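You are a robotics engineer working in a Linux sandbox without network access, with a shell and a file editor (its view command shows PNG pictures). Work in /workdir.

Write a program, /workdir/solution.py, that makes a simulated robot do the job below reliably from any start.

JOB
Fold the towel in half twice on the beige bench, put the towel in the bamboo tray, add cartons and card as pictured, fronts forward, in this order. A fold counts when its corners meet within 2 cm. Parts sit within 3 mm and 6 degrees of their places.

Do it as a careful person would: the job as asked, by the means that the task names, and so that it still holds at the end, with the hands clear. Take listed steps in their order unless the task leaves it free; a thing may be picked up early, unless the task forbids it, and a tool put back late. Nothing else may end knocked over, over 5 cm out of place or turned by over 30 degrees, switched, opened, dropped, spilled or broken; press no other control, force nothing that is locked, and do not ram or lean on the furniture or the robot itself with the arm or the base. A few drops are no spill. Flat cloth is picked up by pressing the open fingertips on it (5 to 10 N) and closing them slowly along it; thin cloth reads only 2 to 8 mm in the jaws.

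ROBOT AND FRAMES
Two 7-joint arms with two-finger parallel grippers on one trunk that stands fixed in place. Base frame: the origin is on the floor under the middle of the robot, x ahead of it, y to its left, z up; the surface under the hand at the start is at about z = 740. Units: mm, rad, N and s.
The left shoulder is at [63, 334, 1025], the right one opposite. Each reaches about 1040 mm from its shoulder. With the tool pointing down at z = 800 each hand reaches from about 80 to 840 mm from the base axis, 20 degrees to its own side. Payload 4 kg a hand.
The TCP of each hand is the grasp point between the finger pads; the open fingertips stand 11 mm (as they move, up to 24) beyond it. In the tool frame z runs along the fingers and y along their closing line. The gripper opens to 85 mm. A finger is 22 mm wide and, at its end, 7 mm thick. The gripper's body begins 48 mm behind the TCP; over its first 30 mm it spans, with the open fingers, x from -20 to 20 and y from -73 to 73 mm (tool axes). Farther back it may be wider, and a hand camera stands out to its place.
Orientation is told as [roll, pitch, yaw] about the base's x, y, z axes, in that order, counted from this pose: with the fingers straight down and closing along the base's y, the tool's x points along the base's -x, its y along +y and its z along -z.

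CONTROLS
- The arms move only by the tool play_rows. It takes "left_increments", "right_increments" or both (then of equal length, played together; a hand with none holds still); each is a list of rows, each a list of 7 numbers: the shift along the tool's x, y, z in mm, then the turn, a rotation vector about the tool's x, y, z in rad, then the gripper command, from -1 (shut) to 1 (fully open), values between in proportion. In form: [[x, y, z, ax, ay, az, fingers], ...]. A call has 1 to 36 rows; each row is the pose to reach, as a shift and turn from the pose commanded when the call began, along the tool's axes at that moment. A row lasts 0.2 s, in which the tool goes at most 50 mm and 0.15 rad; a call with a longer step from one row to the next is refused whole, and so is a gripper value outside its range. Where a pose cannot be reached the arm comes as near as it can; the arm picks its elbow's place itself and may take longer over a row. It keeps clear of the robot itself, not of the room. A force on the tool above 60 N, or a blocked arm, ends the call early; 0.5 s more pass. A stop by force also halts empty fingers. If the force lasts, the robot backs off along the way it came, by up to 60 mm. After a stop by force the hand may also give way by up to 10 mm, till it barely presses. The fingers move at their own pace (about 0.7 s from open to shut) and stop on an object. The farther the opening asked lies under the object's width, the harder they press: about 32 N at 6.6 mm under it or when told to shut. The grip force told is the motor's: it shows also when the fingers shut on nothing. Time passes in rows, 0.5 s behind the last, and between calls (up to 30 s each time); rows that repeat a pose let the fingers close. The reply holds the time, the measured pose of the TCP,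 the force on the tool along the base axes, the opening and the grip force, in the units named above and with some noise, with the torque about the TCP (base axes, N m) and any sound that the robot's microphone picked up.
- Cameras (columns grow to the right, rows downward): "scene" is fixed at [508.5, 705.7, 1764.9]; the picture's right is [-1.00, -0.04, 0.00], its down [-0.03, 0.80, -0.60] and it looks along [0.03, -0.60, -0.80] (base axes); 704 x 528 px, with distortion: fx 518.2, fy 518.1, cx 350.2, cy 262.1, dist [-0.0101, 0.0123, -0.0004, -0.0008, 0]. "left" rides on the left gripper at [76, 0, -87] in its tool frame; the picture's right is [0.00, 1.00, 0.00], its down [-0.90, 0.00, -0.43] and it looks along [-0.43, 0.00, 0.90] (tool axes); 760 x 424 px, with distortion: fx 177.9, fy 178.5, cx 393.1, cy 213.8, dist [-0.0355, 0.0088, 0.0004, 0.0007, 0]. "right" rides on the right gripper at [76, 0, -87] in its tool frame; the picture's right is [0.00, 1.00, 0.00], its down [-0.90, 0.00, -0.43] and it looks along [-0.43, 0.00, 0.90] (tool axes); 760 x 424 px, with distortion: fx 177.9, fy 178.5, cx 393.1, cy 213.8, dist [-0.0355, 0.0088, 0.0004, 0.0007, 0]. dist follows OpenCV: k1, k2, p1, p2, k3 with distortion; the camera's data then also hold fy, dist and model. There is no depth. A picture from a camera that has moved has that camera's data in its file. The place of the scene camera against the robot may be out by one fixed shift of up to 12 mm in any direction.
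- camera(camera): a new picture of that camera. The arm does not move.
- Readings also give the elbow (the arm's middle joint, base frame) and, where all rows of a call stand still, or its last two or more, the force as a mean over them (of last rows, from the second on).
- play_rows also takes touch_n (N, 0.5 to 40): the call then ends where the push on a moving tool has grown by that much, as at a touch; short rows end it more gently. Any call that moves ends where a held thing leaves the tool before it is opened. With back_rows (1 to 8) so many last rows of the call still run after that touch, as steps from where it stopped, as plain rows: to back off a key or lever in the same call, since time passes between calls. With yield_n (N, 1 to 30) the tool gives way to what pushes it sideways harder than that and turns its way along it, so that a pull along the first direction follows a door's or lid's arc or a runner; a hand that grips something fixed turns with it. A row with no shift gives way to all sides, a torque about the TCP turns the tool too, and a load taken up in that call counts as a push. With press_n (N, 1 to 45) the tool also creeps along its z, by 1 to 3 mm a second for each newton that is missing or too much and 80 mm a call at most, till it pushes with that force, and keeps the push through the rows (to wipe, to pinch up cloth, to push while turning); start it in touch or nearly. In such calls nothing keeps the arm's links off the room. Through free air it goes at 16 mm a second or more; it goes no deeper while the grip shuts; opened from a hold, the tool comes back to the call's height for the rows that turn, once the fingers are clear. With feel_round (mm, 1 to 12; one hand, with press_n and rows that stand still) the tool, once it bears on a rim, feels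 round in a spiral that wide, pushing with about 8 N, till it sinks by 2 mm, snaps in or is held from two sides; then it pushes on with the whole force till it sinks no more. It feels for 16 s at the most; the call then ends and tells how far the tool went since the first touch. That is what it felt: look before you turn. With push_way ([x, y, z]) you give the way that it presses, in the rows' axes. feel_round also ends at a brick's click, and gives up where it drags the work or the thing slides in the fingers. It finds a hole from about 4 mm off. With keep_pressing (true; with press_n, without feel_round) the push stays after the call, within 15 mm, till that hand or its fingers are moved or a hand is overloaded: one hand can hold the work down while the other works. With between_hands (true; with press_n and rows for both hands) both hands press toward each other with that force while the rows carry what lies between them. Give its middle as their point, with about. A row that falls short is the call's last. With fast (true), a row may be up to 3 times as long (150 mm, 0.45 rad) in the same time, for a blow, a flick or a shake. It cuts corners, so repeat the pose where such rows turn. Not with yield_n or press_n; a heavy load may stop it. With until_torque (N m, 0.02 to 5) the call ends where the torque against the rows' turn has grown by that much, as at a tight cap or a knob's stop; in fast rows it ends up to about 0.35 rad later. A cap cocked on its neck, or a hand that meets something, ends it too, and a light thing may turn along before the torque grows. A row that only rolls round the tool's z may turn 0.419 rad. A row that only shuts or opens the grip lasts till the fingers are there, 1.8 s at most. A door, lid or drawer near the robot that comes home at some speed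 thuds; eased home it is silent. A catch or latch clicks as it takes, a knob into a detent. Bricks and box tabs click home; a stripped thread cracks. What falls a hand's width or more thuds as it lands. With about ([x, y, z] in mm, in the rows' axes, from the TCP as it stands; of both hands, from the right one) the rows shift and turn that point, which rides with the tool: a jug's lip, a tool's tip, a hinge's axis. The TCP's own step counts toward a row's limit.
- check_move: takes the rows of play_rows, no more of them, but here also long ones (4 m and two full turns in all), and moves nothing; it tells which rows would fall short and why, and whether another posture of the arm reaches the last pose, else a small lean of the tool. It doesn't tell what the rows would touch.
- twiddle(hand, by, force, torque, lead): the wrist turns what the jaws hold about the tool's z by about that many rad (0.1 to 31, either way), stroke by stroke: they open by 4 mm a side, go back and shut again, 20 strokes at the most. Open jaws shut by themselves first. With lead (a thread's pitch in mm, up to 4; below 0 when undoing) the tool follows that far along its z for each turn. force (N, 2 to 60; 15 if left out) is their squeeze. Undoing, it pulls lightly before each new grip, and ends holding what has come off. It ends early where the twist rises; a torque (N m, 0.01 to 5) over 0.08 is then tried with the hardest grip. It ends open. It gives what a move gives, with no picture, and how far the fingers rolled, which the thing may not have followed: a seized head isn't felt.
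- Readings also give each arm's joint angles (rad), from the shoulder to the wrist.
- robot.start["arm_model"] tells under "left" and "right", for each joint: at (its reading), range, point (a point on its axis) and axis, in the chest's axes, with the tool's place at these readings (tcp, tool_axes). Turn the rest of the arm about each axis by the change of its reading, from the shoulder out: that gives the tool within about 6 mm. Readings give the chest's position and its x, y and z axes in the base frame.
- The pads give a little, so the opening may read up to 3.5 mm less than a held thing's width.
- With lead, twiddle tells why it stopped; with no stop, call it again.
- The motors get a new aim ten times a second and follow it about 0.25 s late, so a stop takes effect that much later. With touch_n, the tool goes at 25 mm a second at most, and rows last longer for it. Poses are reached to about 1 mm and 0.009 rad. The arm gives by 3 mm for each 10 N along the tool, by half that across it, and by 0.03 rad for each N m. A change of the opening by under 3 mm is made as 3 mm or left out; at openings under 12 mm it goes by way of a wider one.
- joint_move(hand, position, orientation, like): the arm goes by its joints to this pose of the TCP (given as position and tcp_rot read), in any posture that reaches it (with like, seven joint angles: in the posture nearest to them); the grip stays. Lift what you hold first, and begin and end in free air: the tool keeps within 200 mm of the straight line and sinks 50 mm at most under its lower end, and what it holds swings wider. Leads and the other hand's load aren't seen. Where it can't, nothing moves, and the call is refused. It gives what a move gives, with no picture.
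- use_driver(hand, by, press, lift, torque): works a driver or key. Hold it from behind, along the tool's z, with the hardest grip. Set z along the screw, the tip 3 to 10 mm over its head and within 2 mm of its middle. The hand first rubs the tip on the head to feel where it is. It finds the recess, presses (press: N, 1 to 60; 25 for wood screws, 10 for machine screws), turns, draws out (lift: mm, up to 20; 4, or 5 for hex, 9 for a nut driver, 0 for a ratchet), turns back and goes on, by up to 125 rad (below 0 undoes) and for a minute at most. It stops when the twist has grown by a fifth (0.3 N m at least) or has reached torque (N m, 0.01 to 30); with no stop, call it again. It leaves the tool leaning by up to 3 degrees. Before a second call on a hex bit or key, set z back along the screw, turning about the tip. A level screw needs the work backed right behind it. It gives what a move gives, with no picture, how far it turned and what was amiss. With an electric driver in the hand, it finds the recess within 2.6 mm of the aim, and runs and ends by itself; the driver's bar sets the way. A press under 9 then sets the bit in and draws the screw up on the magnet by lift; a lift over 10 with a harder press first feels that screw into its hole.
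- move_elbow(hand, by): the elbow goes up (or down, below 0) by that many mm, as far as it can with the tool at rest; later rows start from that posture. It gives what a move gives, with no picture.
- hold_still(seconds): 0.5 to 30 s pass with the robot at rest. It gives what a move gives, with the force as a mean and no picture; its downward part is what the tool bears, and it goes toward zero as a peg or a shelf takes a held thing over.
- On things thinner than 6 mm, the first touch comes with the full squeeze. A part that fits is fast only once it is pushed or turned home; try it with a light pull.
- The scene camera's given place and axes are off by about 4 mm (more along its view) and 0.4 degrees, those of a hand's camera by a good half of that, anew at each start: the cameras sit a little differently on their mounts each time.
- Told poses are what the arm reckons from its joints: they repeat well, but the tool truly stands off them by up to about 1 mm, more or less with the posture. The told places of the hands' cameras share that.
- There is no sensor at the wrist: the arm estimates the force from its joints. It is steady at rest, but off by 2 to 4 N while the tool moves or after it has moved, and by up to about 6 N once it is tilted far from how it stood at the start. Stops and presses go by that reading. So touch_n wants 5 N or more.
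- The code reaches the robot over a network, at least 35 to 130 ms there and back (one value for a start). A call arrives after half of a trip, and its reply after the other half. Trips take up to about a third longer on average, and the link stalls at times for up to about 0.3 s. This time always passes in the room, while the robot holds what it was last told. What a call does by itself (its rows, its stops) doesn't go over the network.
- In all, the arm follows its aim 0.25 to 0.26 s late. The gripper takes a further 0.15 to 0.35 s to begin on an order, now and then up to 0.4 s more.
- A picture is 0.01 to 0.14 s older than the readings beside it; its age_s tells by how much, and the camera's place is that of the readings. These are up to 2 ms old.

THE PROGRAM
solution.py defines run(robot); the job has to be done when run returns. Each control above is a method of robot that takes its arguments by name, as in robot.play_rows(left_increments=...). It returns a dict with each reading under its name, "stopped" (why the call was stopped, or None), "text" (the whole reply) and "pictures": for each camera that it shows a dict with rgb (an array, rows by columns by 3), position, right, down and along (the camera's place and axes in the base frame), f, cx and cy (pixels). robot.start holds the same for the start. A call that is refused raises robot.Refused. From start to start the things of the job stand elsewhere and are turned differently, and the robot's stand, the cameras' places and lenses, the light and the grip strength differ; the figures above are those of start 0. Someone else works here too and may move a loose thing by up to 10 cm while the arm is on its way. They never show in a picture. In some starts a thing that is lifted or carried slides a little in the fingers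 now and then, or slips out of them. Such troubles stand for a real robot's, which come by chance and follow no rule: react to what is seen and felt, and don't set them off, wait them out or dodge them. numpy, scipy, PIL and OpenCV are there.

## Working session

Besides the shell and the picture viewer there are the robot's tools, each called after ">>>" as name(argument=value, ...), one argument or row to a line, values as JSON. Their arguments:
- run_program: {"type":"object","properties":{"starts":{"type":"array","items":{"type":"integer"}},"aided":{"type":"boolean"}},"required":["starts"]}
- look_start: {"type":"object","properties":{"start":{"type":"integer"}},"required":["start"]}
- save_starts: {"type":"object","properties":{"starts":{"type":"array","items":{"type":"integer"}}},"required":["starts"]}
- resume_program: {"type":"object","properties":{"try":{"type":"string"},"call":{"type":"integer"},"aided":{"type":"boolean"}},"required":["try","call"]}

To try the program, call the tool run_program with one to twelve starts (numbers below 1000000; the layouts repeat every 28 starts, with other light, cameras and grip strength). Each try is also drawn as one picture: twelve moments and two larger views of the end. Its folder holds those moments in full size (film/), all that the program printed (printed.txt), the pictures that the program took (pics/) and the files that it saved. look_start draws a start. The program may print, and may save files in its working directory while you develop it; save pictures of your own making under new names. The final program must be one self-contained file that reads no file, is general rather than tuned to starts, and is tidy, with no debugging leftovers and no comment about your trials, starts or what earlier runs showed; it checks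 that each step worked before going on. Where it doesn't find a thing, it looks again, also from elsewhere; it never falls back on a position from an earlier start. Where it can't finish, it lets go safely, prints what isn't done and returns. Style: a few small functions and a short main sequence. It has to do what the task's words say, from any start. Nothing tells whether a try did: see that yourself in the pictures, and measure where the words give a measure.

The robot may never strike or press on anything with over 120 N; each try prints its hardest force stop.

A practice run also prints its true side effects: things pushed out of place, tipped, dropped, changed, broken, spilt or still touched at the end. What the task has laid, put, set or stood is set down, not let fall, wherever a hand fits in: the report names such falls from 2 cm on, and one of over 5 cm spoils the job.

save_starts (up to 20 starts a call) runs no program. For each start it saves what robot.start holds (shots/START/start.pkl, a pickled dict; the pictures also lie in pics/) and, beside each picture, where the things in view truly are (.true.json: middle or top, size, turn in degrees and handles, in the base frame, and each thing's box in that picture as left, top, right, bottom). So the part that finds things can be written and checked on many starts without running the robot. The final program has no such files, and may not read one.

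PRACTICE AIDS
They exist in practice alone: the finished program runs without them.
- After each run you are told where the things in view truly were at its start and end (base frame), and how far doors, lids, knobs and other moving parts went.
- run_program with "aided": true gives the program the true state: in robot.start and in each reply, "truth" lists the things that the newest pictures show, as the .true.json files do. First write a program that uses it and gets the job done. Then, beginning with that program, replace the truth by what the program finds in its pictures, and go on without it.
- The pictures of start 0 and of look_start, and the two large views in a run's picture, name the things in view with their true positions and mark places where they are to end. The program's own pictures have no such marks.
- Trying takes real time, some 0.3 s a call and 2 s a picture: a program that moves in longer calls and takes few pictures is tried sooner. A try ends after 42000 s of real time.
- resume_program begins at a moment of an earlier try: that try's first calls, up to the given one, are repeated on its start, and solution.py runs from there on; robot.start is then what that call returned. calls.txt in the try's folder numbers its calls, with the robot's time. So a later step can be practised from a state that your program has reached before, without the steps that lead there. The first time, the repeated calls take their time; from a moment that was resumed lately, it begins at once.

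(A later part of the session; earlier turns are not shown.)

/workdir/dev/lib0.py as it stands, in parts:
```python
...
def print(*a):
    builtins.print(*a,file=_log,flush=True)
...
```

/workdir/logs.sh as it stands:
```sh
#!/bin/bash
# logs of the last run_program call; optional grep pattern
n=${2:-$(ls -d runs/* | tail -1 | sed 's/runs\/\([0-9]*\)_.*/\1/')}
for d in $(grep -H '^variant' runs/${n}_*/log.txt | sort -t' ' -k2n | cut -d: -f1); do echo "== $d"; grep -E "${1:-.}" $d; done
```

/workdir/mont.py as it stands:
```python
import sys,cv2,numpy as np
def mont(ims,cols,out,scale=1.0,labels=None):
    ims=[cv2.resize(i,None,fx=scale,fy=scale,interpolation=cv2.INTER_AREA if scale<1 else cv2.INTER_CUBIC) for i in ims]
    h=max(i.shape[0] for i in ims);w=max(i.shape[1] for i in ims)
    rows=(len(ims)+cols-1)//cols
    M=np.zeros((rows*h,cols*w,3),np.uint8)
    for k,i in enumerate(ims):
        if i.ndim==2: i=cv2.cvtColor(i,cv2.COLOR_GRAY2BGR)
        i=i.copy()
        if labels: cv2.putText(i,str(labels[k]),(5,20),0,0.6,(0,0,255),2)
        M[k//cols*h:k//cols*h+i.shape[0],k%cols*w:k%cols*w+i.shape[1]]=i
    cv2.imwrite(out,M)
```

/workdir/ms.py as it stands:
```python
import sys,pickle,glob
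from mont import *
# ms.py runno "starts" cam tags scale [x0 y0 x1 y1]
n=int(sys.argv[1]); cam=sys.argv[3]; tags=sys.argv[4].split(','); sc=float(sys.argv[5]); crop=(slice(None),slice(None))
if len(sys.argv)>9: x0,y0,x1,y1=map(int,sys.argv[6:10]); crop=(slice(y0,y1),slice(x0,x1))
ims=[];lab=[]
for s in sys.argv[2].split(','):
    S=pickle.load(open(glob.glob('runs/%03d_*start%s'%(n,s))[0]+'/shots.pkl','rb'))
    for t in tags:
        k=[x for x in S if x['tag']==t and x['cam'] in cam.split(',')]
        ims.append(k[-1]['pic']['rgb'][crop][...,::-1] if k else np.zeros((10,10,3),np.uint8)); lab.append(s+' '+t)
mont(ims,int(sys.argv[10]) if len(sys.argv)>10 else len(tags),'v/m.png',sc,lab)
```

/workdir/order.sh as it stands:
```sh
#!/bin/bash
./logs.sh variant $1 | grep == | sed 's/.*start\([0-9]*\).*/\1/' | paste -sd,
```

```bash
cd /workdir; ./logs.sh 'end2|close l [^|]*$|NOTE|^fold1|hangz' | sed 's/p=.*w=/w=/; s/ out .*//; s/, /,/g' | cut -c1-150;  python3 ms.py 14 $(./order.sh) left p2,lay2,end2 0.7 200 30 600 330 6
```

```text
== runs/014_start242/log.txt
hangz [[695,329,748],[704,14,748],[712,20,750],[737,330,762]]
fold1 m,k 2 -3 top-bottom right [3,6,7] left [-8,4,5] top 757.0
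[46.4] close l w=7.6 ff=25.8 
end2 GAP 149 rel [[106,90,3],[0,0,33],[107,104,13],[98,96,8]] top 795.0 sides [142,155,165,161] c [434,253] open 0.26
== runs/014_start130/log.txt
hangz [[695,329,748],[704,13,748],[711,13,750],[713,331,748]]
fold1 m,k 0 -3.5 top-bottom right [3,1,7] left [5,0,5] top 761.0
[45.3] close l w=8.3 ff=22.3 
end2 GAP 15 rel [[1,7,3],[0,0,22],[-4,14,15],[6,7,8]] top 777.0 sides [157,152,151,154] c [433,246] open 0.26
== runs/014_start270/log.txt
hangz [[701,329,747],[701,13,747],[708,13,750],[716,330,748]]
fold1 m,k 1 -4 top-bottom right [2,0,6] left [6,0,5] top 753.0
[46.4] close l w=7.6 ff=37.2 
end2 GAP 34 rel [[-1,34,3],[0,0,48],[0,17,48],[5,33,8]] top 791.0 sides [141,152,147,159] c [438,248] open 0.25
== runs/014_start102/log.txt
hangz [[709,331,749],[703,16,745],[710,15,748],[724,331,750]]
fold1 m,k 2 0 top-bottom right [3,0,6] left [6,-1,5] top 753.0
[44.2] close l w=8.7 ff=23.9 
end2 GAP 18 rel [[-5,-3,3],[0,0,22],[-4,12,13],[1,-5,8]] top 772.0 sides [151,151,152,165] c [434,256] open 0.26
== runs/014_start158/log.txt
hangz [[700,329,745],[707,13,746],[715,19,747],[751,325,765]]
fold1 m,k 2 -3 top-bottom right [3,8,7] left [-16,5,5] top 762.0
[41.9] close l w=8.4 ff=33.9 
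end2 GAP 142 rel [[105,91,3],[0,0,33],[107,94,10],[90,97,8]] top 792.0 sides [161,145,157,155] c [433,250] open 0.26
== runs/014_start18/log.txt
hangz [[713,332,749],[714,15,744],[721,14,748],[729,332,751]]
fold1 m,k 0 -3.5 top-bottom right [1,-1,6] left [4,-2,5] top 761.0
[45.3] close l w=8.0 ff=31.0 
end2 GAP 20 rel [[0,-6,3],[0,0,23],[-2,11,13],[4,-8,8]] top 777.0 sides [149,150,155,165] c [432,258] open 0.26
== runs/014_start74/log.txt
hangz [[695,332,747],[705,17,744],[714,24,747],[737,334,763]]
fold1 m,k 1 -4 top-bottom right [5,7,7] left [-11,7,5] top 757.0
[47.0] close l w=7.6 ff=19.2 
end2 GAP 34 rel [[21,-13,3],[0,0,22],[-7,7,14],[10,-6,8]] top 792.0 sides [160,143,157,144] c [432,235] open 0.26
== runs/014_start46/log.txt
hangz [[698,330,748],[703,15,745],[710,15,748],[711,331,749]]
fold1 m,k 2 0 top-bottom right [2,-1,6] left [6,-2,5] top 753.0
[48.0] close l w=7.1 ff=9.0 
end2 GAP 38 rel [[24,24,3],[0,0,21],[-6,18,15],[30,23,8]] top 792.0 sides [159,154,153,163] c [432,236] open 0.27
== runs/014_start326/log.txt
hangz [[718,330,747],[712,14,749],[719,19,751],[739,333,760]]
fold1 m,k 2 -3 top-bottom right [2,6,7] left [-7,5,5] top 756.0
[47.0] close l w=10.4 ff=27.9 
end2 GAP 29 rel [[9,21,3],[0,0,28],[1,29,34],[1,25,9]] top 786.0 sides [141,133,157,151] c [424,265] open 0.24
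== runs/014_start186/log.txt
hangz [[717,325,745],[692,15,752],[720,14,745],[726,331,747]]
fold1 m,k 0 -3.5 top-bottom right [23,7,2] left [4,7,5] top 756.0
[49.2] close l w=8.7 ff=34.0 
end2 GAP 40 rel [[21,1,3],[0,0,37],[-15,8,14],[25,8,8]] top 780.0 sides [158,156,156,150] c [432,242] open 0.26
== runs/014_start298/log.txt
hangz [[703,332,747],[710,15,745],[718,23,747],[745,330,762]]
fold1 m,k 1 -4 top-bottom right [4,8,7] left [-10,7,5] top 758.0
[50.0] close l w=8.0 ff=9.0 
end2 GAP 37 rel [[7,30,3],[0,0,21],[-8,16,15],[-3,37,8]] top 769.0 sides [159,166,157,168] c [430,231] open 0.28
== runs/014_start214/log.txt
hangz [[715,331,748],[715,15,745],[726,14,750],[729,331,750]]
fold1 m,k 2 0 top-bottom right [3,-1,6] left [4,-1,5] top 764.0
[41.6] close l w=0.0 ff=33.3 
end2 GAP 318 rel [[-6,317,3],[0,0,3],[3,-1,10],[-2,316,8]] top 764.0 sides [151,313,157,317] c [434,172] open 0.51
```

View /workdir/v/m.png

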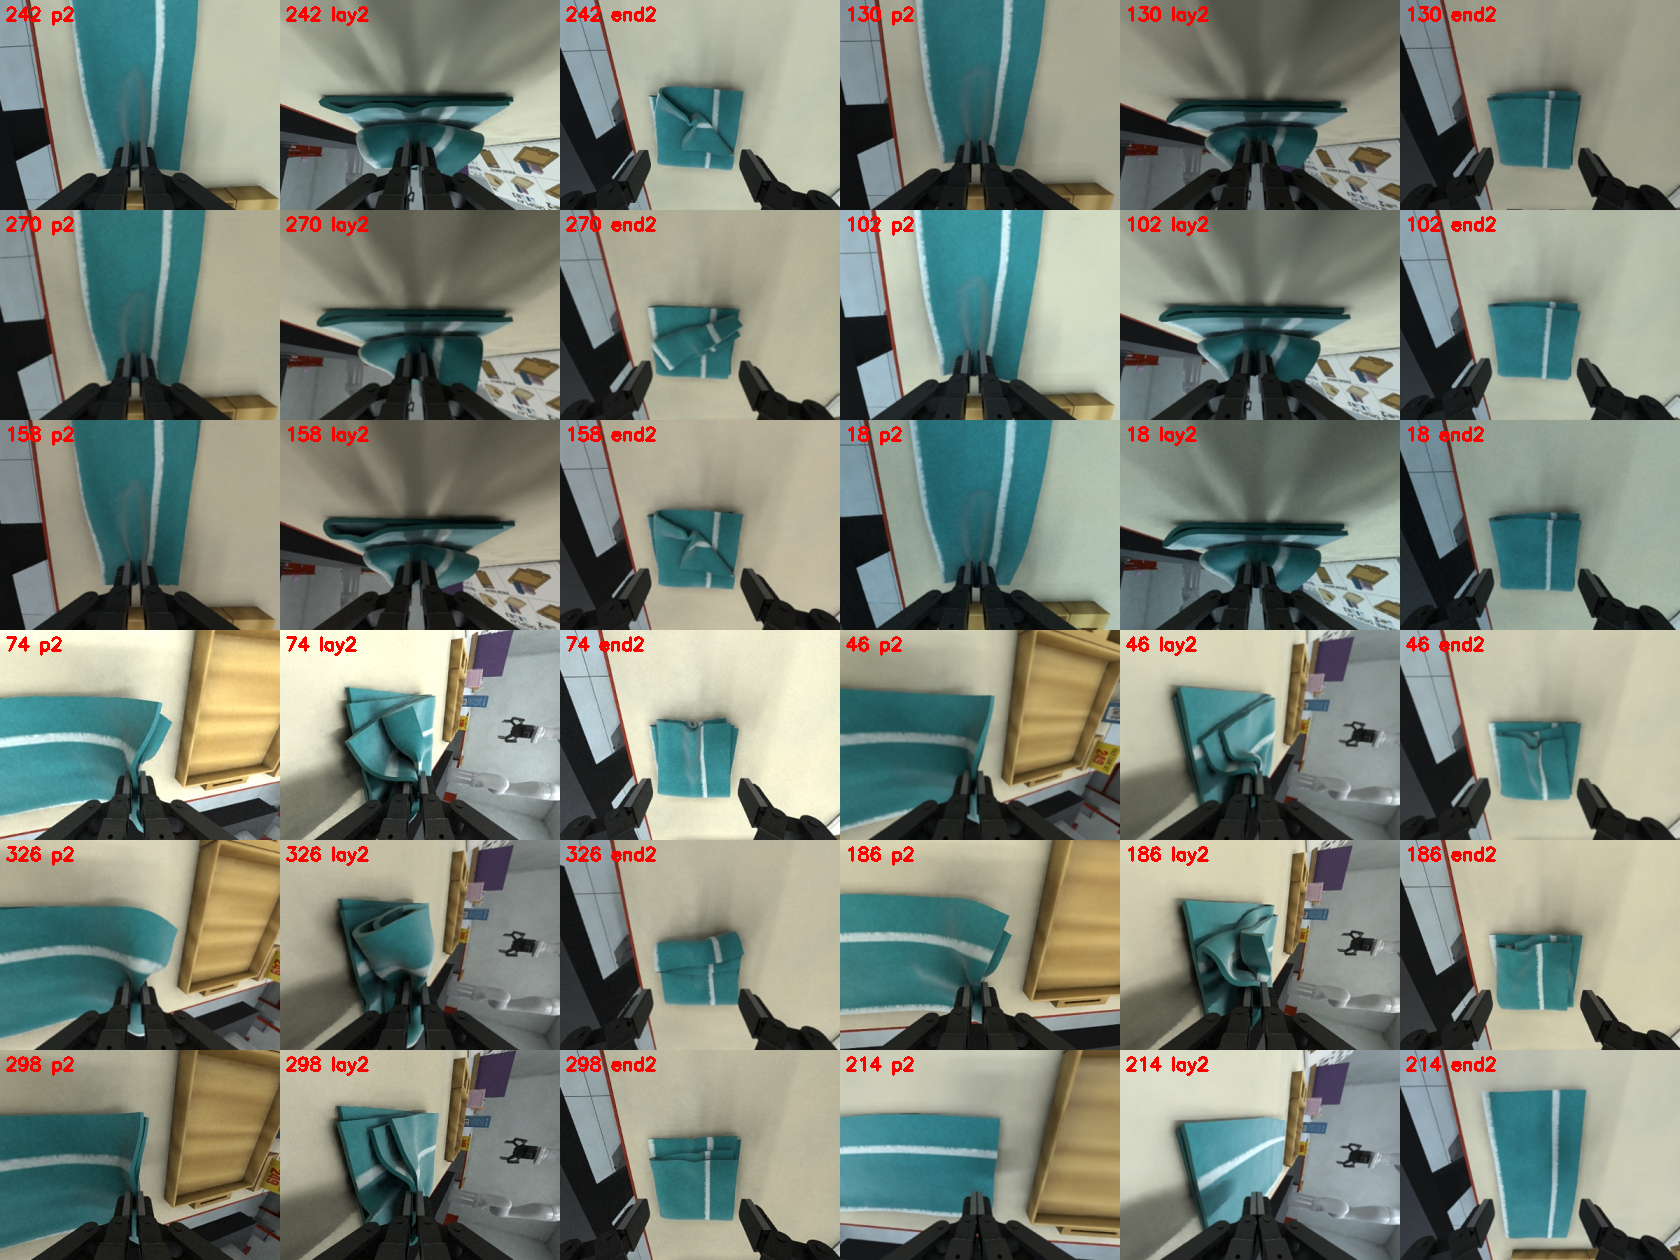

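```bash
cd /workdir; ls; ls dev runs; cat dev/lib0.py
```

```text
dev
logs.sh
mont.py
ms.py
order.sh
pics
runs
shots
show.py
solution.py
start0
v
dev:
e1.py
e10.py
e2.py
e3.py
e4.py
e5.py
e6.py
e7.py
e8.py
e9.py
lib0.py

runs:
003_start13
004_start13
005_start18
006_start18
007_start18
008_start102
008_start18
008_start46
008_start74
009_start102
009_start130
009_start158
009_start18
009_start186
009_start214
009_start46
009_start74
010_start102
010_start130
010_start158
010_start18
010_start46
010_start74
011_start102
011_start130
011_start158
011_start18
011_start186
011_start214
011_start242
011_start270
011_start298
011_start326
011_start46
011_start74
012_start102
012_start130
012_start158
012_start18
012_start186
012_start214
012_start242
012_start270
012_start298
012_start326
012_start46
012_start74
013_start102
013_start130
013_start158
013_start18
013_start186
013_start214
013_start242
013_start270
013_start298
013_start326
013_start46
013_start74
014_start102
014_start130
014_start158
014_start18
014_start186
014_start214
014_start242
014_start270
014_start298
014_start326
014_start46
014_start74
import numpy as np, cv2, pickle, json, time
from scipy.spatial.transform import Rotation as Rot
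np.set_printoptions(precision=2, suppress=True, linewidth=200)
DOWN = np.diag([-1.0, 1.0, -1.0])
def rpy(r, p, y): return Rot.from_euler('xyz', [r, p, y]).as_matrix() @ DOWN
def ori(yaw=0.0, pitch=0.0, roll=0.0): return rpy(np.radians(roll), np.radians(pitch), np.radians(yaw))
class Bot:
    def __init__(s, robot):
        s.r = robot; s.last = robot.start; s.cmd = {}; s.g = {}; s.shots = []
        for h in ('left', 'right'):
            s.sync(h); s.g[h] = min(85., s.last[h + '_gripper_width'])
    def meas(s, h): return np.array(s.last[h + '_position']), rpy(*s.last[h + '_tcp_rot'])
    def sync(s, h): s.cmd[h] = s.meas(h)
    def show(s, tag='', hands=('left','right')):
        L = s.last
        for h in hands:
            print(f"[{L['clock']:.1f}] {tag} {h[0]} p={np.array(L[h+'_position'])} cmd={s.cmd[h][0]} r={np.degrees(L[h+'_tcp_rot'])} F={L[h+'_ft_force']} w={L[h+'_gripper_width']} ff={L[h+'_finger_force']} stop={L['stopped']}")
    def play(s, paths, **kw):
        n = max(len(v) for v in paths.values())
        paths = {h: v + [v[-1]] * (n - len(v)) for h, v in paths.items()}
        for a in range(0, n, 36):
            args = {}
            for h, v in paths.items():
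                p0, R0 = s.cmd[h]
                args[h + '_increments'] = [[*map(float, R0.T @ (p - p0)), *map(float, Rot.from_matrix(R0.T @ R).as_rotvec()), float(np.clip(g / 42.5 - 1, -1, 1))] for p, R, g in v[a:a + 36]]
            s.last = s.r.play_rows(**args, **kw)
            extra=[l for l in s.last['text'].split('\n') if not l.startswith(('left_','right_','chest','clock')) and 'joints allow' not in l]
            if extra: print('NOTE',extra)
            for h, v in paths.items():
                p, R, g = v[a:a + 36][-1]
                s.cmd[h] = (p, R); s.g[h] = g
            if s.last['stopped'] or 'press_n' in kw:
                for h in paths: s.sync(h)
                if s.last['stopped']: break
        return s.last
    def line(s, h, p=None, R=None, g=None, step=45., turn=0.14, n=None, frm=None):
        p0, R0, g0 = frm or (*s.cmd[h], s.g[h])
        p = p0 if p is None else np.array(p, float); R = R0 if R is None else R; g = g0 if g is None else g
        v = Rot.from_matrix(R0.T @ R).as_rotvec()
        n = n or max(1, int(np.ceil(max(np.linalg.norm(p - p0) / step, np.linalg.norm(v) / turn))))
        return [(p0 + (p - p0) * t, R0 @ Rot.from_rotvec(v * t).as_matrix(), g) for t in np.arange(1, n + 1) / n]
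    def go(s, h, p=None, R=None, g=None, step=45., hold=0, **kw):
        path = s.line(h, p, R, g, step)
        return s.play({h: path + [path[-1]] * hold}, **kw)
    def pic(s, cam, tag=''):
        r = s.r.camera(camera=cam); s.last = {**s.last, **r}
        s.shots.append(dict(tag=tag, cam=cam, pic=r['pictures'][cam], truth=r.get('truth'), rd={k: v for k, v in s.last.items() if k not in ('pictures', 'truth', 'text')}))
        return r
    def save(s): pickle.dump(s.shots, open('shots.pkl', 'wb'))
def thing(r, name, key='centre'):
    T = r['truth']
    if isinstance(T, dict): T = T['things']
    for t in T:
        if t['name'] == name and key in t: return t
import os
def variant(n):
    for k in range(n):
        try:
            os.close(os.open('/tmp/variant_%d' % k, os.O_CREAT | os.O_EXCL)); return k
        except FileExistsError: pass
    return 0
def at(p, z): return np.array([p[0], p[1], z], float)
def corners(r): return np.array(thing(r, 'towel')['own_corners'])
def turn(axis, deg, R): return Rot.from_rotvec(np.array(axis) * np.radians(deg)).as_matrix() @ R
H = ('left', 'right')
def pinch(b,P,R,W,z,F=7,shift=None):
    b.play({h:b.line(h,at(P[h],z),R[h],W) for h in P}); 
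    b.play({h:b.line(h,n=6) for h in P},press_n=F); b.show('press',P)
    n=int(W/5)
    gs=list(np.linspace(W,0,n+1)[1:])+[0,0]
    b.play({h:[(b.cmd[h][0]+(shift[h]*(W-max(g,4))/2 if shift else 0),b.cmd[h][1],g) for g in gs] for h in P},press_n=F); b.show('close',P)
def frame(S):
    C = np.array(thing(S,'towel')['corners']); c = C.mean(0)
    NL,NR,FR,FL = [C[np.argmax((C-c)[:,:2]@d)] for d in ([-1,1],[-1,-1],[1,-1],[1,1])]
    u = (FL+FR-NL-NR); u[2]=0; u/=np.linalg.norm(u); v=np.array([-u[1],u[0],0]); yaw=np.degrees(np.arctan2(u[1],u[0]))
    return NL,NR,FR,FL,c,u,v,yaw
def via(b,h,pts,step=15):
    out=[]; frm=(*b.cmd[h],b.g[h])
    for p,R in pts:
        out+=b.line(h,p,R,step=step,frm=frm); frm=out[-1]
    return out
def pinch(b,P,R,W,z,F=7,shift=None,dg=6):
    b.play({h:b.line(h,at(P[h],z),R[h],W) for h in P}); 
    b.play({h:b.line(h,n=5) for h in P},press_n=F); b.show('press',P)
    gs=list(np.linspace(W,14,int(np.ceil((W-14)/dg))+1)[1:])+[0,0]
    b.play({h:[(b.cmd[h][0]+(shift[h]*(W-max(g,4))/2 if shift else 0),b.cmd[h][1],g) for g in gs] for h in P},press_n=F); b.show('close',P)
def rep(b,tag,cam='scene'):
    b.pic(cam,tag); T=thing(b.last,'towel')
    if T: print(tag,np.array(T['own_corners'],int).tolist(),'top',T['top_z'],'out',np.array(T['corners'],int).tolist())
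def show(s, tag='', hands=('left','right')):
    L = s.last
    print(f"[{L['clock']:.1f}] {tag}", ' | '.join(f"{h[0]} p={np.round(L[h+'_position'],1).tolist()} e={np.round(np.array(L[h+'_position'])-s.cmd[h][0]).astype(int).tolist()} F={L[h+'_ft_force']} w={L[h+'_gripper_width']} ff={L[h+'_finger_force']}" for h in hands).replace(', ',','), L['stopped'] or '')
Bot.show=show
import builtins
_log=open('log.txt','w')
def print(*a):
    builtins.print(*a,file=_log,flush=True)
def fold1(b,s0=175):
    NL,NR,FR,FL,c,u,v,yaw=frame(b.r.start)
    W=32
    P={'left':(NL+FL)/2-v*30+u*2,'right':(NR+FR)/2+v*30+u*2}
    R={'left':ori(yaw+90),'right':ori(yaw-90)}
    b.play({h:b.line(h,at(P[h],900),R[h],W) for h in H})
    pinch(b,P,R,W,770,dg=9)
    b.play({h:via(b,h,[(at(P[h],930),R[h]),(at(P[h]+u*s0,918),turn(v,-18,R[h]))],35)+via2([(at(P[h]+u*s0,918),turn(v,-18,R[h]))]+[(at(P[h]+u*(s0-s),z),turn(v,-t,R[h])) for s,z,t in [(70,896,10),(110,875,10),(225,778,10)]],0,18) for h in H})
    P={h:b.cmd[h][0].copy() for h in H}
    b.play({h:b.line(h,g=30,n=1) for h in H})
    b.play({h:via(b,h,[(at(P[h],800),R[h]),(at(P[h]+u*25,800),R[h]),(at(P[h]+u*25,778),R[h]),(at(P[h]-u*5,773),R[h]),(at(P[h]-u*25,771),R[h]),(at(P[h]-u*25,790),R[h])],14) for h in H}); b.show('brush')
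    b.play({h:b.line(h,at(b.cmd[h][0],900),step=40) for h in H}); rep(b,'fold1')
def via2(pts,g,step):
    out=[]; frm=(*pts[0],g)
    for p,R in pts[1:]:
        out+=Bot.line(None,None,p,R,step=step,frm=frm); frm=out[-1]
    return out
def look_at(eye,target,roll_dir=(0,0,1)):
    # tool pose whose camera is at eye and looks at target; camera on the upper side
    a=np.array(target,float)-eye; a/=np.linalg.norm(a)
    up=np.array(roll_dir,float); up-=a*(up@a); up/=np.linalg.norm(up)
    z=0.903*a+0.43*(-up)*-1*-1; x=-0.43*a+0.903*up*-1*-1
    z=0.903*a+0.43*up; x=-0.43*a+0.903*up
    x/=np.linalg.norm(x); z-=x*(z@x); z/=np.linalg.norm(z)
    R=np.column_stack([x,np.cross(z,x),z])
    return eye-R@[76,0,-87],R
def gap(b,tag,cam='scene',u=None):
    b.pic(cam,tag); T=thing(b.last,'towel')
    if not T: print(tag,'not seen'); return
    O=np.array(T['own_corners'],float); o=O[np.argsort(O[:,2],kind='stable')]
    d=max(np.linalg.norm(p[:2]-q[:2]) for p in O for q in O)
    C=np.array(T['corners'])[:,:2]
    print(tag,'GAP %.0f'%d,'rel',(O-[*O[1,:2],740]).astype(int).tolist(),'top',T['top_z'],'sides',[int(np.linalg.norm(C[i]-C[i-1])) for i in range(4)],'c',C.mean(0).astype(int).tolist(),'open',T.get('lies_open'))
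def grab(b,h,pc,R,W,F=8,tip=(0,0,23.5),z0=None):
    tcp=lambda p:p-R@tip
    b.go(h,tcp(at(pc,860)),R,W)
    b.go(h,tcp(at(pc,z0 or pc[2]+6)),R); pw=[float(a) for a in R.T@[0,0,-1]]
    b.play({h:b.line(h,n=7)},press_n=F,push_way=pw); b.show('press',[h])
    gs=list(np.linspace(W,14,int(np.ceil((W-14)/9))+1)[1:])+[0,0]
    b.play({h:[(*b.cmd[h],g) for g in gs]},press_n=F,push_way=pw); b.show('close',[h])
X=np.array([1.,0,0]); Y=np.array([0,1.,0]); Z=np.array([0,0,1.])
def fold1(b,m=2,k=0,goal=None):
    NL,NR,FR,FL,c,u,v,yaw=frame(b.r.start)
    W=32
    P={'left':(NL+FL)/2-v*30+u*(m-k),'right':(NR+FR)/2+v*30+u*(m+k)}
    R={'left':ori(yaw+90),'right':ori(yaw-90)}
    b.play({h:b.line(h,at(P[h],900),R[h],W) for h in H})
    pinch(b,P,R,W,770,dg=9)
    half=np.linalg.norm(P['left']-P['right'])/2
    goal=c-u*25 if goal is None else goal
    Q={'left':goal+Y*half,'right':goal-Y*half}; R1={'left':ori(90),'right':ori(-90)}
    b.play({h:via(b,h,[(at(P[h],945),R[h]),(at(Q[h]+X*235,935),turn(Y,-18,R1[h]))],35)+via2([(at(Q[h]+X*235,935),turn(Y,-18,R1[h]))]+[(at(Q[h]+X*(235-s),z),turn(Y,-t,R1[h])) for s,z,t in [(50,914,14),(105,896,10),(145,875,10),(260,778,10)]],0,18) for h in H})
    P={h:b.cmd[h][0].copy() for h in H}; R=R1; u=X
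    b.play({h:b.line(h,g=30,n=1) for h in H})
    b.play({h:via(b,h,[(at(P[h],800),R[h]),(at(P[h]+u*25,800),R[h]),(at(P[h]+u*25,778),R[h]),(at(P[h]-u*5,773),R[h]),(at(P[h]-u*25,771),R[h]),(at(P[h]-u*25,790),R[h])],14) for h in H})
    b.play({h:b.line(h,at(b.cmd[h][0],900),step=40) for h in H}); b.pic('scene','fold1')
    O=corners(b.last); O=O[np.argsort(O[:,1])]; r=O[:2][np.argsort(O[:2,2])]; l=O[2:][np.argsort(O[2:,2])]
    print('fold1 m,k',m,k,'top-bottom right',(r[1]-r[0]).astype(int).tolist(),'left',(l[1]-l[0]).astype(int).tolist(),'top',thing(b.last,'towel')['top_z'],'out',np.array(thing(b.last,'towel')['corners'],int)[:,:2].tolist())
def strip(b):
    NL,NR,FR,FL,c,u,v,yaw=frame(b.last)
    O=corners(b.last); far=[O[np.argsort(O[:,1])[k]].mean(0) for k in ([2,3],[0,1])]
    return [at(p,743) for p in (NL,NR,far[1],far[0])]+[c,u,v,yaw]

def swing(b,h,p,y0,y1,z=900):
    n=int(abs(y1-y0)/22)+1; p0=b.cmd[h][0]
    b.play({h:[(at(p0+(np.array(p)-p0)*t,p0[2]+(z-p0[2])*t),ori(y0+(y1-y0)*t),b.g[h]) for t in np.arange(1,3*n+1)/(3*n)]})
def fold1(b,m,k,goal,T0=28,zt=912):
    NL,NR,FR,FL,c,u,v,yaw=frame(b.r.start)
    W=32
    P={'left':(NL+FL)/2-v*30+u*(m-k),'right':(NR+FR)/2+v*30+u*(m+k)}
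    R={'left':ori(yaw+90),'right':ori(yaw-90)}
    b.play({h:b.line(h,at(P[h],900),R[h],W) for h in H})
    pinch(b,P,R,W,770,dg=9)
    half=np.linalg.norm(P['left']-P['right'])/2
    Q={'left':goal+Y*half,'right':goal-Y*half}; R1={'left':ori(90),'right':ori(-90)}
    def pose(h,s,z,t):
        Rr=turn(Y,-t,R1[h]); return at(Q[h]+X*s,z)-Rr[:,2]*23,Rr
    ramp=[(300,zt-23+12,T0),(250,zt-23+2,T0),(200,zt-23-8,T0),(165,zt-23-22,T0*.8),(130,zt-23-44,T0*.6),(0,755,10)]
    b.play({h:via(b,h,[(at(P[h],945),R[h]),pose(h,300,zt-23+25,T0)],35) for h in H})
    b.play({h:via(b,h,[pose(h,*ramp[0])]*3,35) for h in H}); b.pic('scene','hang'); b.show('hang'); print('hangz',corners(b.last).astype(int).tolist())
    b.play({h:via(b,h,[pose(h,*r) for r in ramp[1:]],17) for h in H})
    P={h:b.cmd[h][0].copy() for h in H}; R=R1; u=X
    b.play({h:b.line(h,g=30,n=1) for h in H})
    b.play({h:via(b,h,[(at(P[h],800),R[h]),(at(P[h]+u*25,800),R[h]),(at(P[h]+u*25,778),R[h]),(at(P[h]-u*5,773),R[h]),(at(P[h]-u*25,771),R[h]),(at(P[h]-u*25,790),R[h])],14) for h in H})
    b.play({h:b.line(h,at(b.cmd[h][0],900),step=40) for h in H}); b.pic('scene','fold1')
    O=corners(b.last)
    print('fold1 m,k',m,k,'top-bottom right',(O[2]-O[1]).astype(int).tolist(),'left',(O[3]-O[0]).astype(int).tolist(),'top',thing(b.last,'towel')['top_z'],'out',np.array(thing(b.last,'towel')['corners'],int)[:,:2].tolist())
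```

```bash
cd /workdir; cat dev/e10.py; echo ------; cat dev/e9.py; cat logs.sh order.sh ms.py
```

```text
def run(robot):
    t00=time.time()
    b = Bot(robot); S = robot.start; V=variant(12)
    print('variant',V,time.ctime())
    tray=np.array(thing(S,'bamboo tray','top')['top'])
    m,k=[(2,-3),(0,-3.5),(1,-4),(2,0)][V%4]
    fold1(b,m,k,goal=tray+X*-60+Y*325)
    NL,NR,FR,FL,c,u,v,yaw=strip(b)
    h='left'
    b.play({'right':b.line('right',[330,-520,1000],ori(-90,0),85)})
    e1=(NL+FL)/2; e0=(NR+FR)/2; L=np.linalg.norm(e1-e0); s=v
    if V<6:
        inn,W,F,al,be=[(12,42,10,42,52),(8,42,10,42,52),(15,42,10,42,52),(12,48,10,42,52),(8,48,10,42,52),(10,44,14,35,55)][V]
        T1,zr=1.4,795
        swing(b,h,e0,90,270+yaw)
        R0=ori(yaw+270); tip=np.array([-11,0,23.5]); back=inn+15+25
        pc=at(e0+s*inn,746); R=turn(u,al,R0)
        grab(b,h,pc,R,W,F,tip)
    else:
        a,W,al,al1=[(32,40,10,10),(22,30,15,-5),(53,45,0,0),(38,50,20,20),(15,30,20,0),(30,45,35,35)][V-6]
        be,T1,zr,F=65,1.6,790,8; inn=a-W/2; back=40
        swing(b,h,e0,90,180+yaw)
        R0=ori(yaw+180); tip=np.array([0,0,22.]); pc=at(e0+s*inn,746+W/2*np.sin(np.radians(al))); R=turn(u,al,R0)
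        b.go(h,at(pc,860)-R@tip,R,W); b.go(h,pc+Z*8-R@tip,R); pw=[float(a) for a in R.T@[0,0,-1]]
        b.play({h:b.line(h,n=7)},press_n=F,push_way=pw); b.show('press',[h]); b.pic('left','p0')
        gs=np.linspace(W,14,3)[1:].tolist()+[0]
        for i,g in enumerate(gs):
            p,Rn=b.cmd[h]; t=p+Rn@tip; Rn=turn(u,al+(al1-al)*(i+1)/3,R0)
            b.play({h:[(t-Rn@tip,Rn,b.g[h]),(t-Rn@tip,Rn,g)]+[(t-Rn@tip,Rn,g)]*(g==0)},press_n=F,push_way=[float(a) for a in b.cmd[h][1].T@[0,0,-1]])
        b.show('close',[h]); al=al1; b.pic('left','p1')
        NL,NR,FR,FL,c,_,_,_=strip(b); e1=(NL+FL)/2
    def tcp(pc,R): return pc-R@tip
    Lp=L-24-20
    def arc(t):
        R=turn(u,al-(al+be)*min(1,t/T1),R0)
        return tcp(at(pc+s*Lp/2*(1-np.cos(t)),748+(Lp/2)*np.sin(t)),R),R,0
    R=turn(u,-be,R0); end=tcp(at(e1-s*back+u*2,zr),R)
    path=[arc(t) for t in list(np.linspace(0.08,T1,16))+list(np.linspace(T1,2.5,10)[1:])]
    b.play({h:path[:5]}); b.pic('left','p2'); b.show('lift',[h])
    b.play({h:path[5:]+b.line(h,end,R,step=15,frm=path[-1])}); b.pic('scene','lay2'); b.pic('left','lay2')
    b.play({h:b.line(h,g=50 if V<6 else 25,n=1)})
    b.play({h:via(b,h,[(b.cmd[h][0]+Z*15+s*35,R),(b.cmd[h][0]+Z*100+s*60,R)],20)})
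    gap(b,'end2')
    NL,NR,FR,FL,c,u,v,yaw=frame(b.last)
    b.go(h,at(c+v*40,890),ori(270),85); b.pic('left','end2')
    b.save(); print(time.time()-t00)
------
def run(robot):
    t00=time.time()
    b = Bot(robot); S = robot.start; V=variant(12)
    print('variant',V,time.ctime())
    tray=np.array(thing(S,'bamboo tray','top')['top'])
    m,k=[(2,-2.5),(2,-2),(1,-3)][V%3]
    fold1(b,m,k,goal=tray+X*10+Y*325)
    NL,NR,FR,FL,c,u,v,yaw=strip(b)
    h='left'
    b.play({'right':b.line('right',[330,-520,1000],ori(-90,0),85)})
    e1=(NL+FL)/2; e0=(NR+FR)/2; L=np.linalg.norm(e1-e0); s=v
    W,F=40,8
    off,T1,hh,al,be,inn,zr=[(0,1.3,0,55,45,12,785),(0,1.3,0,55,45,22,790),(0,1.0,0,55,45,12,785),(0,1.3,15,55,45,12,800),
                       (8,1.3,0,55,45,12,785),(8,1.3,0,55,45,22,790),(8,1.3,15,55,55,12,805),(8,1.3,0,55,45,32,795),
                       (-8,1.3,0,55,45,12,785),(-8,1.3,0,55,45,22,790),(-8,1.3,15,55,55,12,805),(-8,1.3,0,55,45,32,795)][V]
    swing(b,h,e0,90,270+yaw)
    R0=ori(yaw+270); e0=e0+u*off; e1=e1+u*(off+2)
    def tcp(pc,R): return pc-R@[-11,0,23.5]
    pc=at(e0+s*inn,746); R=turn(u,al,R0)
    grab(b,h,pc,R,W,F,(-11,0,23.5))
    Lp=L-2*inn-20
    def arc(t):
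        R=turn(u,al-(al+be)*min(1,t/T1),R0)
        return tcp(at(pc+s*Lp/2*(1-np.cos(t)),748+(Lp/2+hh)*np.sin(t)),R),R,0
    R=turn(u,-be,R0); end=tcp(at(e1-s*(inn+15+22),zr),R)
    path=[arc(t) for t in list(np.linspace(0.08,T1,16))+list(np.linspace(T1,2.5,10)[1:])]
    b.play({h:path+b.line(h,end,R,step=15,frm=path[-1])}); b.pic('scene','lay2'); b.pic('left','lay2')
    b.play({h:b.line(h,g=50,n=1)})
    b.go(h,b.cmd[h][0]+[0,0,100]+s*50,step=30)
    gap(b,'end2')
    NL,NR,FR,FL,c,u,v,yaw=frame(b.last)
    b.go(h,at(c+v*40,890),ori(yaw+270),85); b.pic('left','end2')
    b.go(h,[400,560,1000],ori(270))
    h='right'
    d=(-u-v)/2**.5; D=(-X-Y)/2**.5
    q,W,zc,mode=[(55,70,830,1),(55,70,850,1),(45,60,830,1),(65,80,835,1),(50,70,830,2),(55,70,830,0),(25,60,840,3),(45,50,830,1),(55,70,825,1),(45,60,830,2),(55,70,880,1),(40,55,825,2)][V]
    if mode<2:
        pc=at(c+d*(110-q),762); R=ori(yaw-135); goal=tray+D*(110-q); RE=ori(-135)
    else:
        pc=at(c-v*(77-q),762); R=RE=ori(-180 if mode==2 else -90); goal=tray-Y*(77-q); R=turn(Z,yaw,R)
    b.go(h,at(pc,900),ori(-120)); grab(b,h,pc,R,W,10); z=b.cmd[h][0][2]; gap(b,'pinch3')
    if mode==0: pts=[(at(pc,800),R),(at(tray+X*30+Y*160,zc),ori(-120)),(at(tray+X*30+Y*100,zc),ori(-125)),(at(goal-D*30,zc),RE)]
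    if mode==1: pts=[(at(pc,800),R),(at(tray+X*-10+Y*160,zc),ori(-100)),(at(tray+X*0+Y*90,zc),ori(-95)),(at(tray+X*0+Y*20,zc),ori(-110)),(at(goal-D*30,zc),RE)]
    if mode>=2: pts=[(at(pc,800),R),(at(tray+Y*170,zc),RE),(at(goal+Y*40,zc),RE)]
    P=via(b,h,pts+[(at(goal,z+8),RE)],15); n=len(P)
    b.play({h:P[:n*2//3]}); b.pic('scene','mid')
    b.play({h:P[n*2//3:]}); b.show('in',[h]); gap(b,'in')
    b.play({h:b.line(h,n=4)},press_n=4); b.play({h:[(*b.cmd[h],g) for g in (30,45,W)]},press_n=4)
    b.go(h,at(b.cmd[h][0],900),step=30)
    gap(b,'end3'); T=thing(b.last,'bamboo tray'); print('tray moved',np.array(T['centre'])-tray-[21,0,10])
    b.go(h,at(tray+Y*40,895),ori(-90),85); b.pic('right','end3')
    b.save(); print(time.time()-t00)
#!/bin/bash
# logs of the last run_program call; optional grep pattern
n=${2:-$(ls -d runs/* | tail -1 | sed 's/runs\/\([0-9]*\)_.*/\1/')}
for d in $(grep -H '^variant' runs/${n}_*/log.txt | sort -t' ' -k2n | cut -d: -f1); do echo "== $d"; grep -E "${1:-.}" $d; done
#!/bin/bash
./logs.sh variant $1 | grep == | sed 's/.*start\([0-9]*\).*/\1/' | paste -sd,
import sys,pickle,glob
from mont import *
# ms.py runno "starts" cam tags scale [x0 y0 x1 y1]
n=int(sys.argv[1]); cam=sys.argv[3]; tags=sys.argv[4].split(','); sc=float(sys.argv[5]); crop=(slice(None),slice(None))
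if len(sys.argv)>9: x0,y0,x1,y1=map(int,sys.argv[6:10]); crop=(slice(y0,y1),slice(x0,x1))
ims=[];lab=[]
for s in sys.argv[2].split(','):
    S=pickle.load(open(glob.glob('runs/%03d_*start%s'%(n,s))[0]+'/shots.pkl','rb'))
    for t in tags:
        k=[x for x in S if x['tag']==t and x['cam'] in cam.split(',')]
        ims.append(k[-1]['pic']['rgb'][crop][...,::-1] if k else np.zeros((10,10,3),np.uint8)); lab.append(s+' '+t)
mont(ims,int(sys.argv[10]) if len(sys.argv)>10 else len(tags),'v/m.png',sc,lab)
```

View /workdir/start0/pics/000_scene.png

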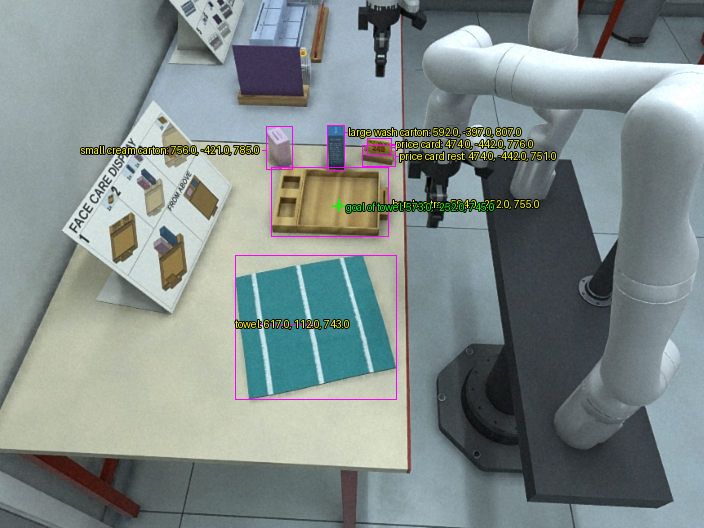

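```bash
cd /workdir; cat shots/0/pics/*scene.true.json | python3 -c "
import json,sys
T=json.load(sys.stdin)
T=T['things'] if isinstance(T,dict) else T
for t in T: print(json.dumps(t)[:700])
"; cat mont.py show.py
```

```text
{"name": "towel", "centre": [617.0, 112.0, 743.0], "corners": [[423.0, 222.0, 745.0], [506.0, -81.0, 743.0], [812.0, 5.0, 743.0], [728.0, 306.0, 743.0]], "top_z": 747.0, "own_corners": [[423.0, 222.0, 745.0], [506.0, -81.0, 743.0], [812.0, 5.0, 743.0], [728.0, 306.0, 743.0]], "lies_open": 1.0, "box": [235, 255, 396, 399]}
{"name": "beige bench", "top": [815.0, -30.0, 740.0], "size": [900.0, 820.0], "yaw": -90.0}
{"name": "bamboo tray", "top": [573.0, -252.0, 745.0], "size": [200.0, 200.0], "yaw": -90.0}
{"name": "price card", "centre": [474.0, -442.0, 776.0], "size": [70.0, 3.0, 62.0], "yaw": 169.0, "tilt": 0, "foot_top_z": [745.0, 807.0], "box": [367, 138, 391, 155]}
{"name": "small cream carton", "centre": [756.0, -421.0, 785.0], "size": [66.0, 40.0, 90.0], "yaw": 124.0, "tilt": 0, "foot_top_z": [740.0, 830.0], "box": [266, 126, 292, 169]}
{"name": "large wash carton", "centre": [592.0, -397.0, 807.0], "size": [44.0, 44.0, 135.0], "yaw": -86.0, "tilt": 0, "foot_top_z": [740.0, 875.0], "box": [327, 125, 344, 170]}
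{"name": "price card rest", "centre": [474.0, -442.0, 751.0], "size": [90.0, 40.0, 22.0], "yaw": 169.0, "tilt": 0, "foot_top_z": [740.0, 762.0], "box": [362, 145, 395, 166]}
{"name": "bamboo tray", "centre": [594.0, -252.0, 755.0], "size": [212.0, 297.0, 30.0], "yaw": -90.0, "tilt": 0, "foot_top_z": [740.0, 770.0], "box": [271, 167, 388, 236]}
import sys,cv2,numpy as np
def mont(ims,cols,out,scale=1.0,labels=None):
    ims=[cv2.resize(i,None,fx=scale,fy=scale,interpolation=cv2.INTER_AREA if scale<1 else cv2.INTER_CUBIC) for i in ims]
    h=max(i.shape[0] for i in ims);w=max(i.shape[1] for i in ims)
    rows=(len(ims)+cols-1)//cols
    M=np.zeros((rows*h,cols*w,3),np.uint8)
    for k,i in enumerate(ims):
        if i.ndim==2: i=cv2.cvtColor(i,cv2.COLOR_GRAY2BGR)
        i=i.copy()
        if labels: cv2.putText(i,str(labels[k]),(5,20),0,0.6,(0,0,255),2)
        M[k//cols*h:k//cols*h+i.shape[0],k%cols*w:k%cols*w+i.shape[1]]=i
    cv2.imwrite(out,M)
import sys,pickle,glob
from mont import *
# usage: show.py run cam cols scale [x0 y0 x1 y1] [tagfilter]
run=sys.argv[1]
if run=='last': run=sorted(glob.glob('runs/*'))[-1]
elif not run.startswith('runs'): run=glob.glob('runs/%03d_*'%int(run))[0]
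S=pickle.load(open(run+'/shots.pkl','rb'))
cam=sys.argv[2]; cols=int(sys.argv[3]); sc=float(sys.argv[4])
S=[s for s in S if s['cam'] in cam.split(',')]
a=sys.argv[5:]
crop=(slice(None),slice(None))
if len(a)>=4: x0,y0,x1,y1=map(int,a[:4]); crop=(slice(y0,y1),slice(x0,x1)); a=a[4:]
if a: S=[s for s in S if any(s['tag'].startswith(t) for t in a)]
mont([s['pic']['rgb'][crop][...,::-1] for s in S],cols,'v/%s.png'%cam.split(',')[0],sc,[s['tag'] for s in S])
```

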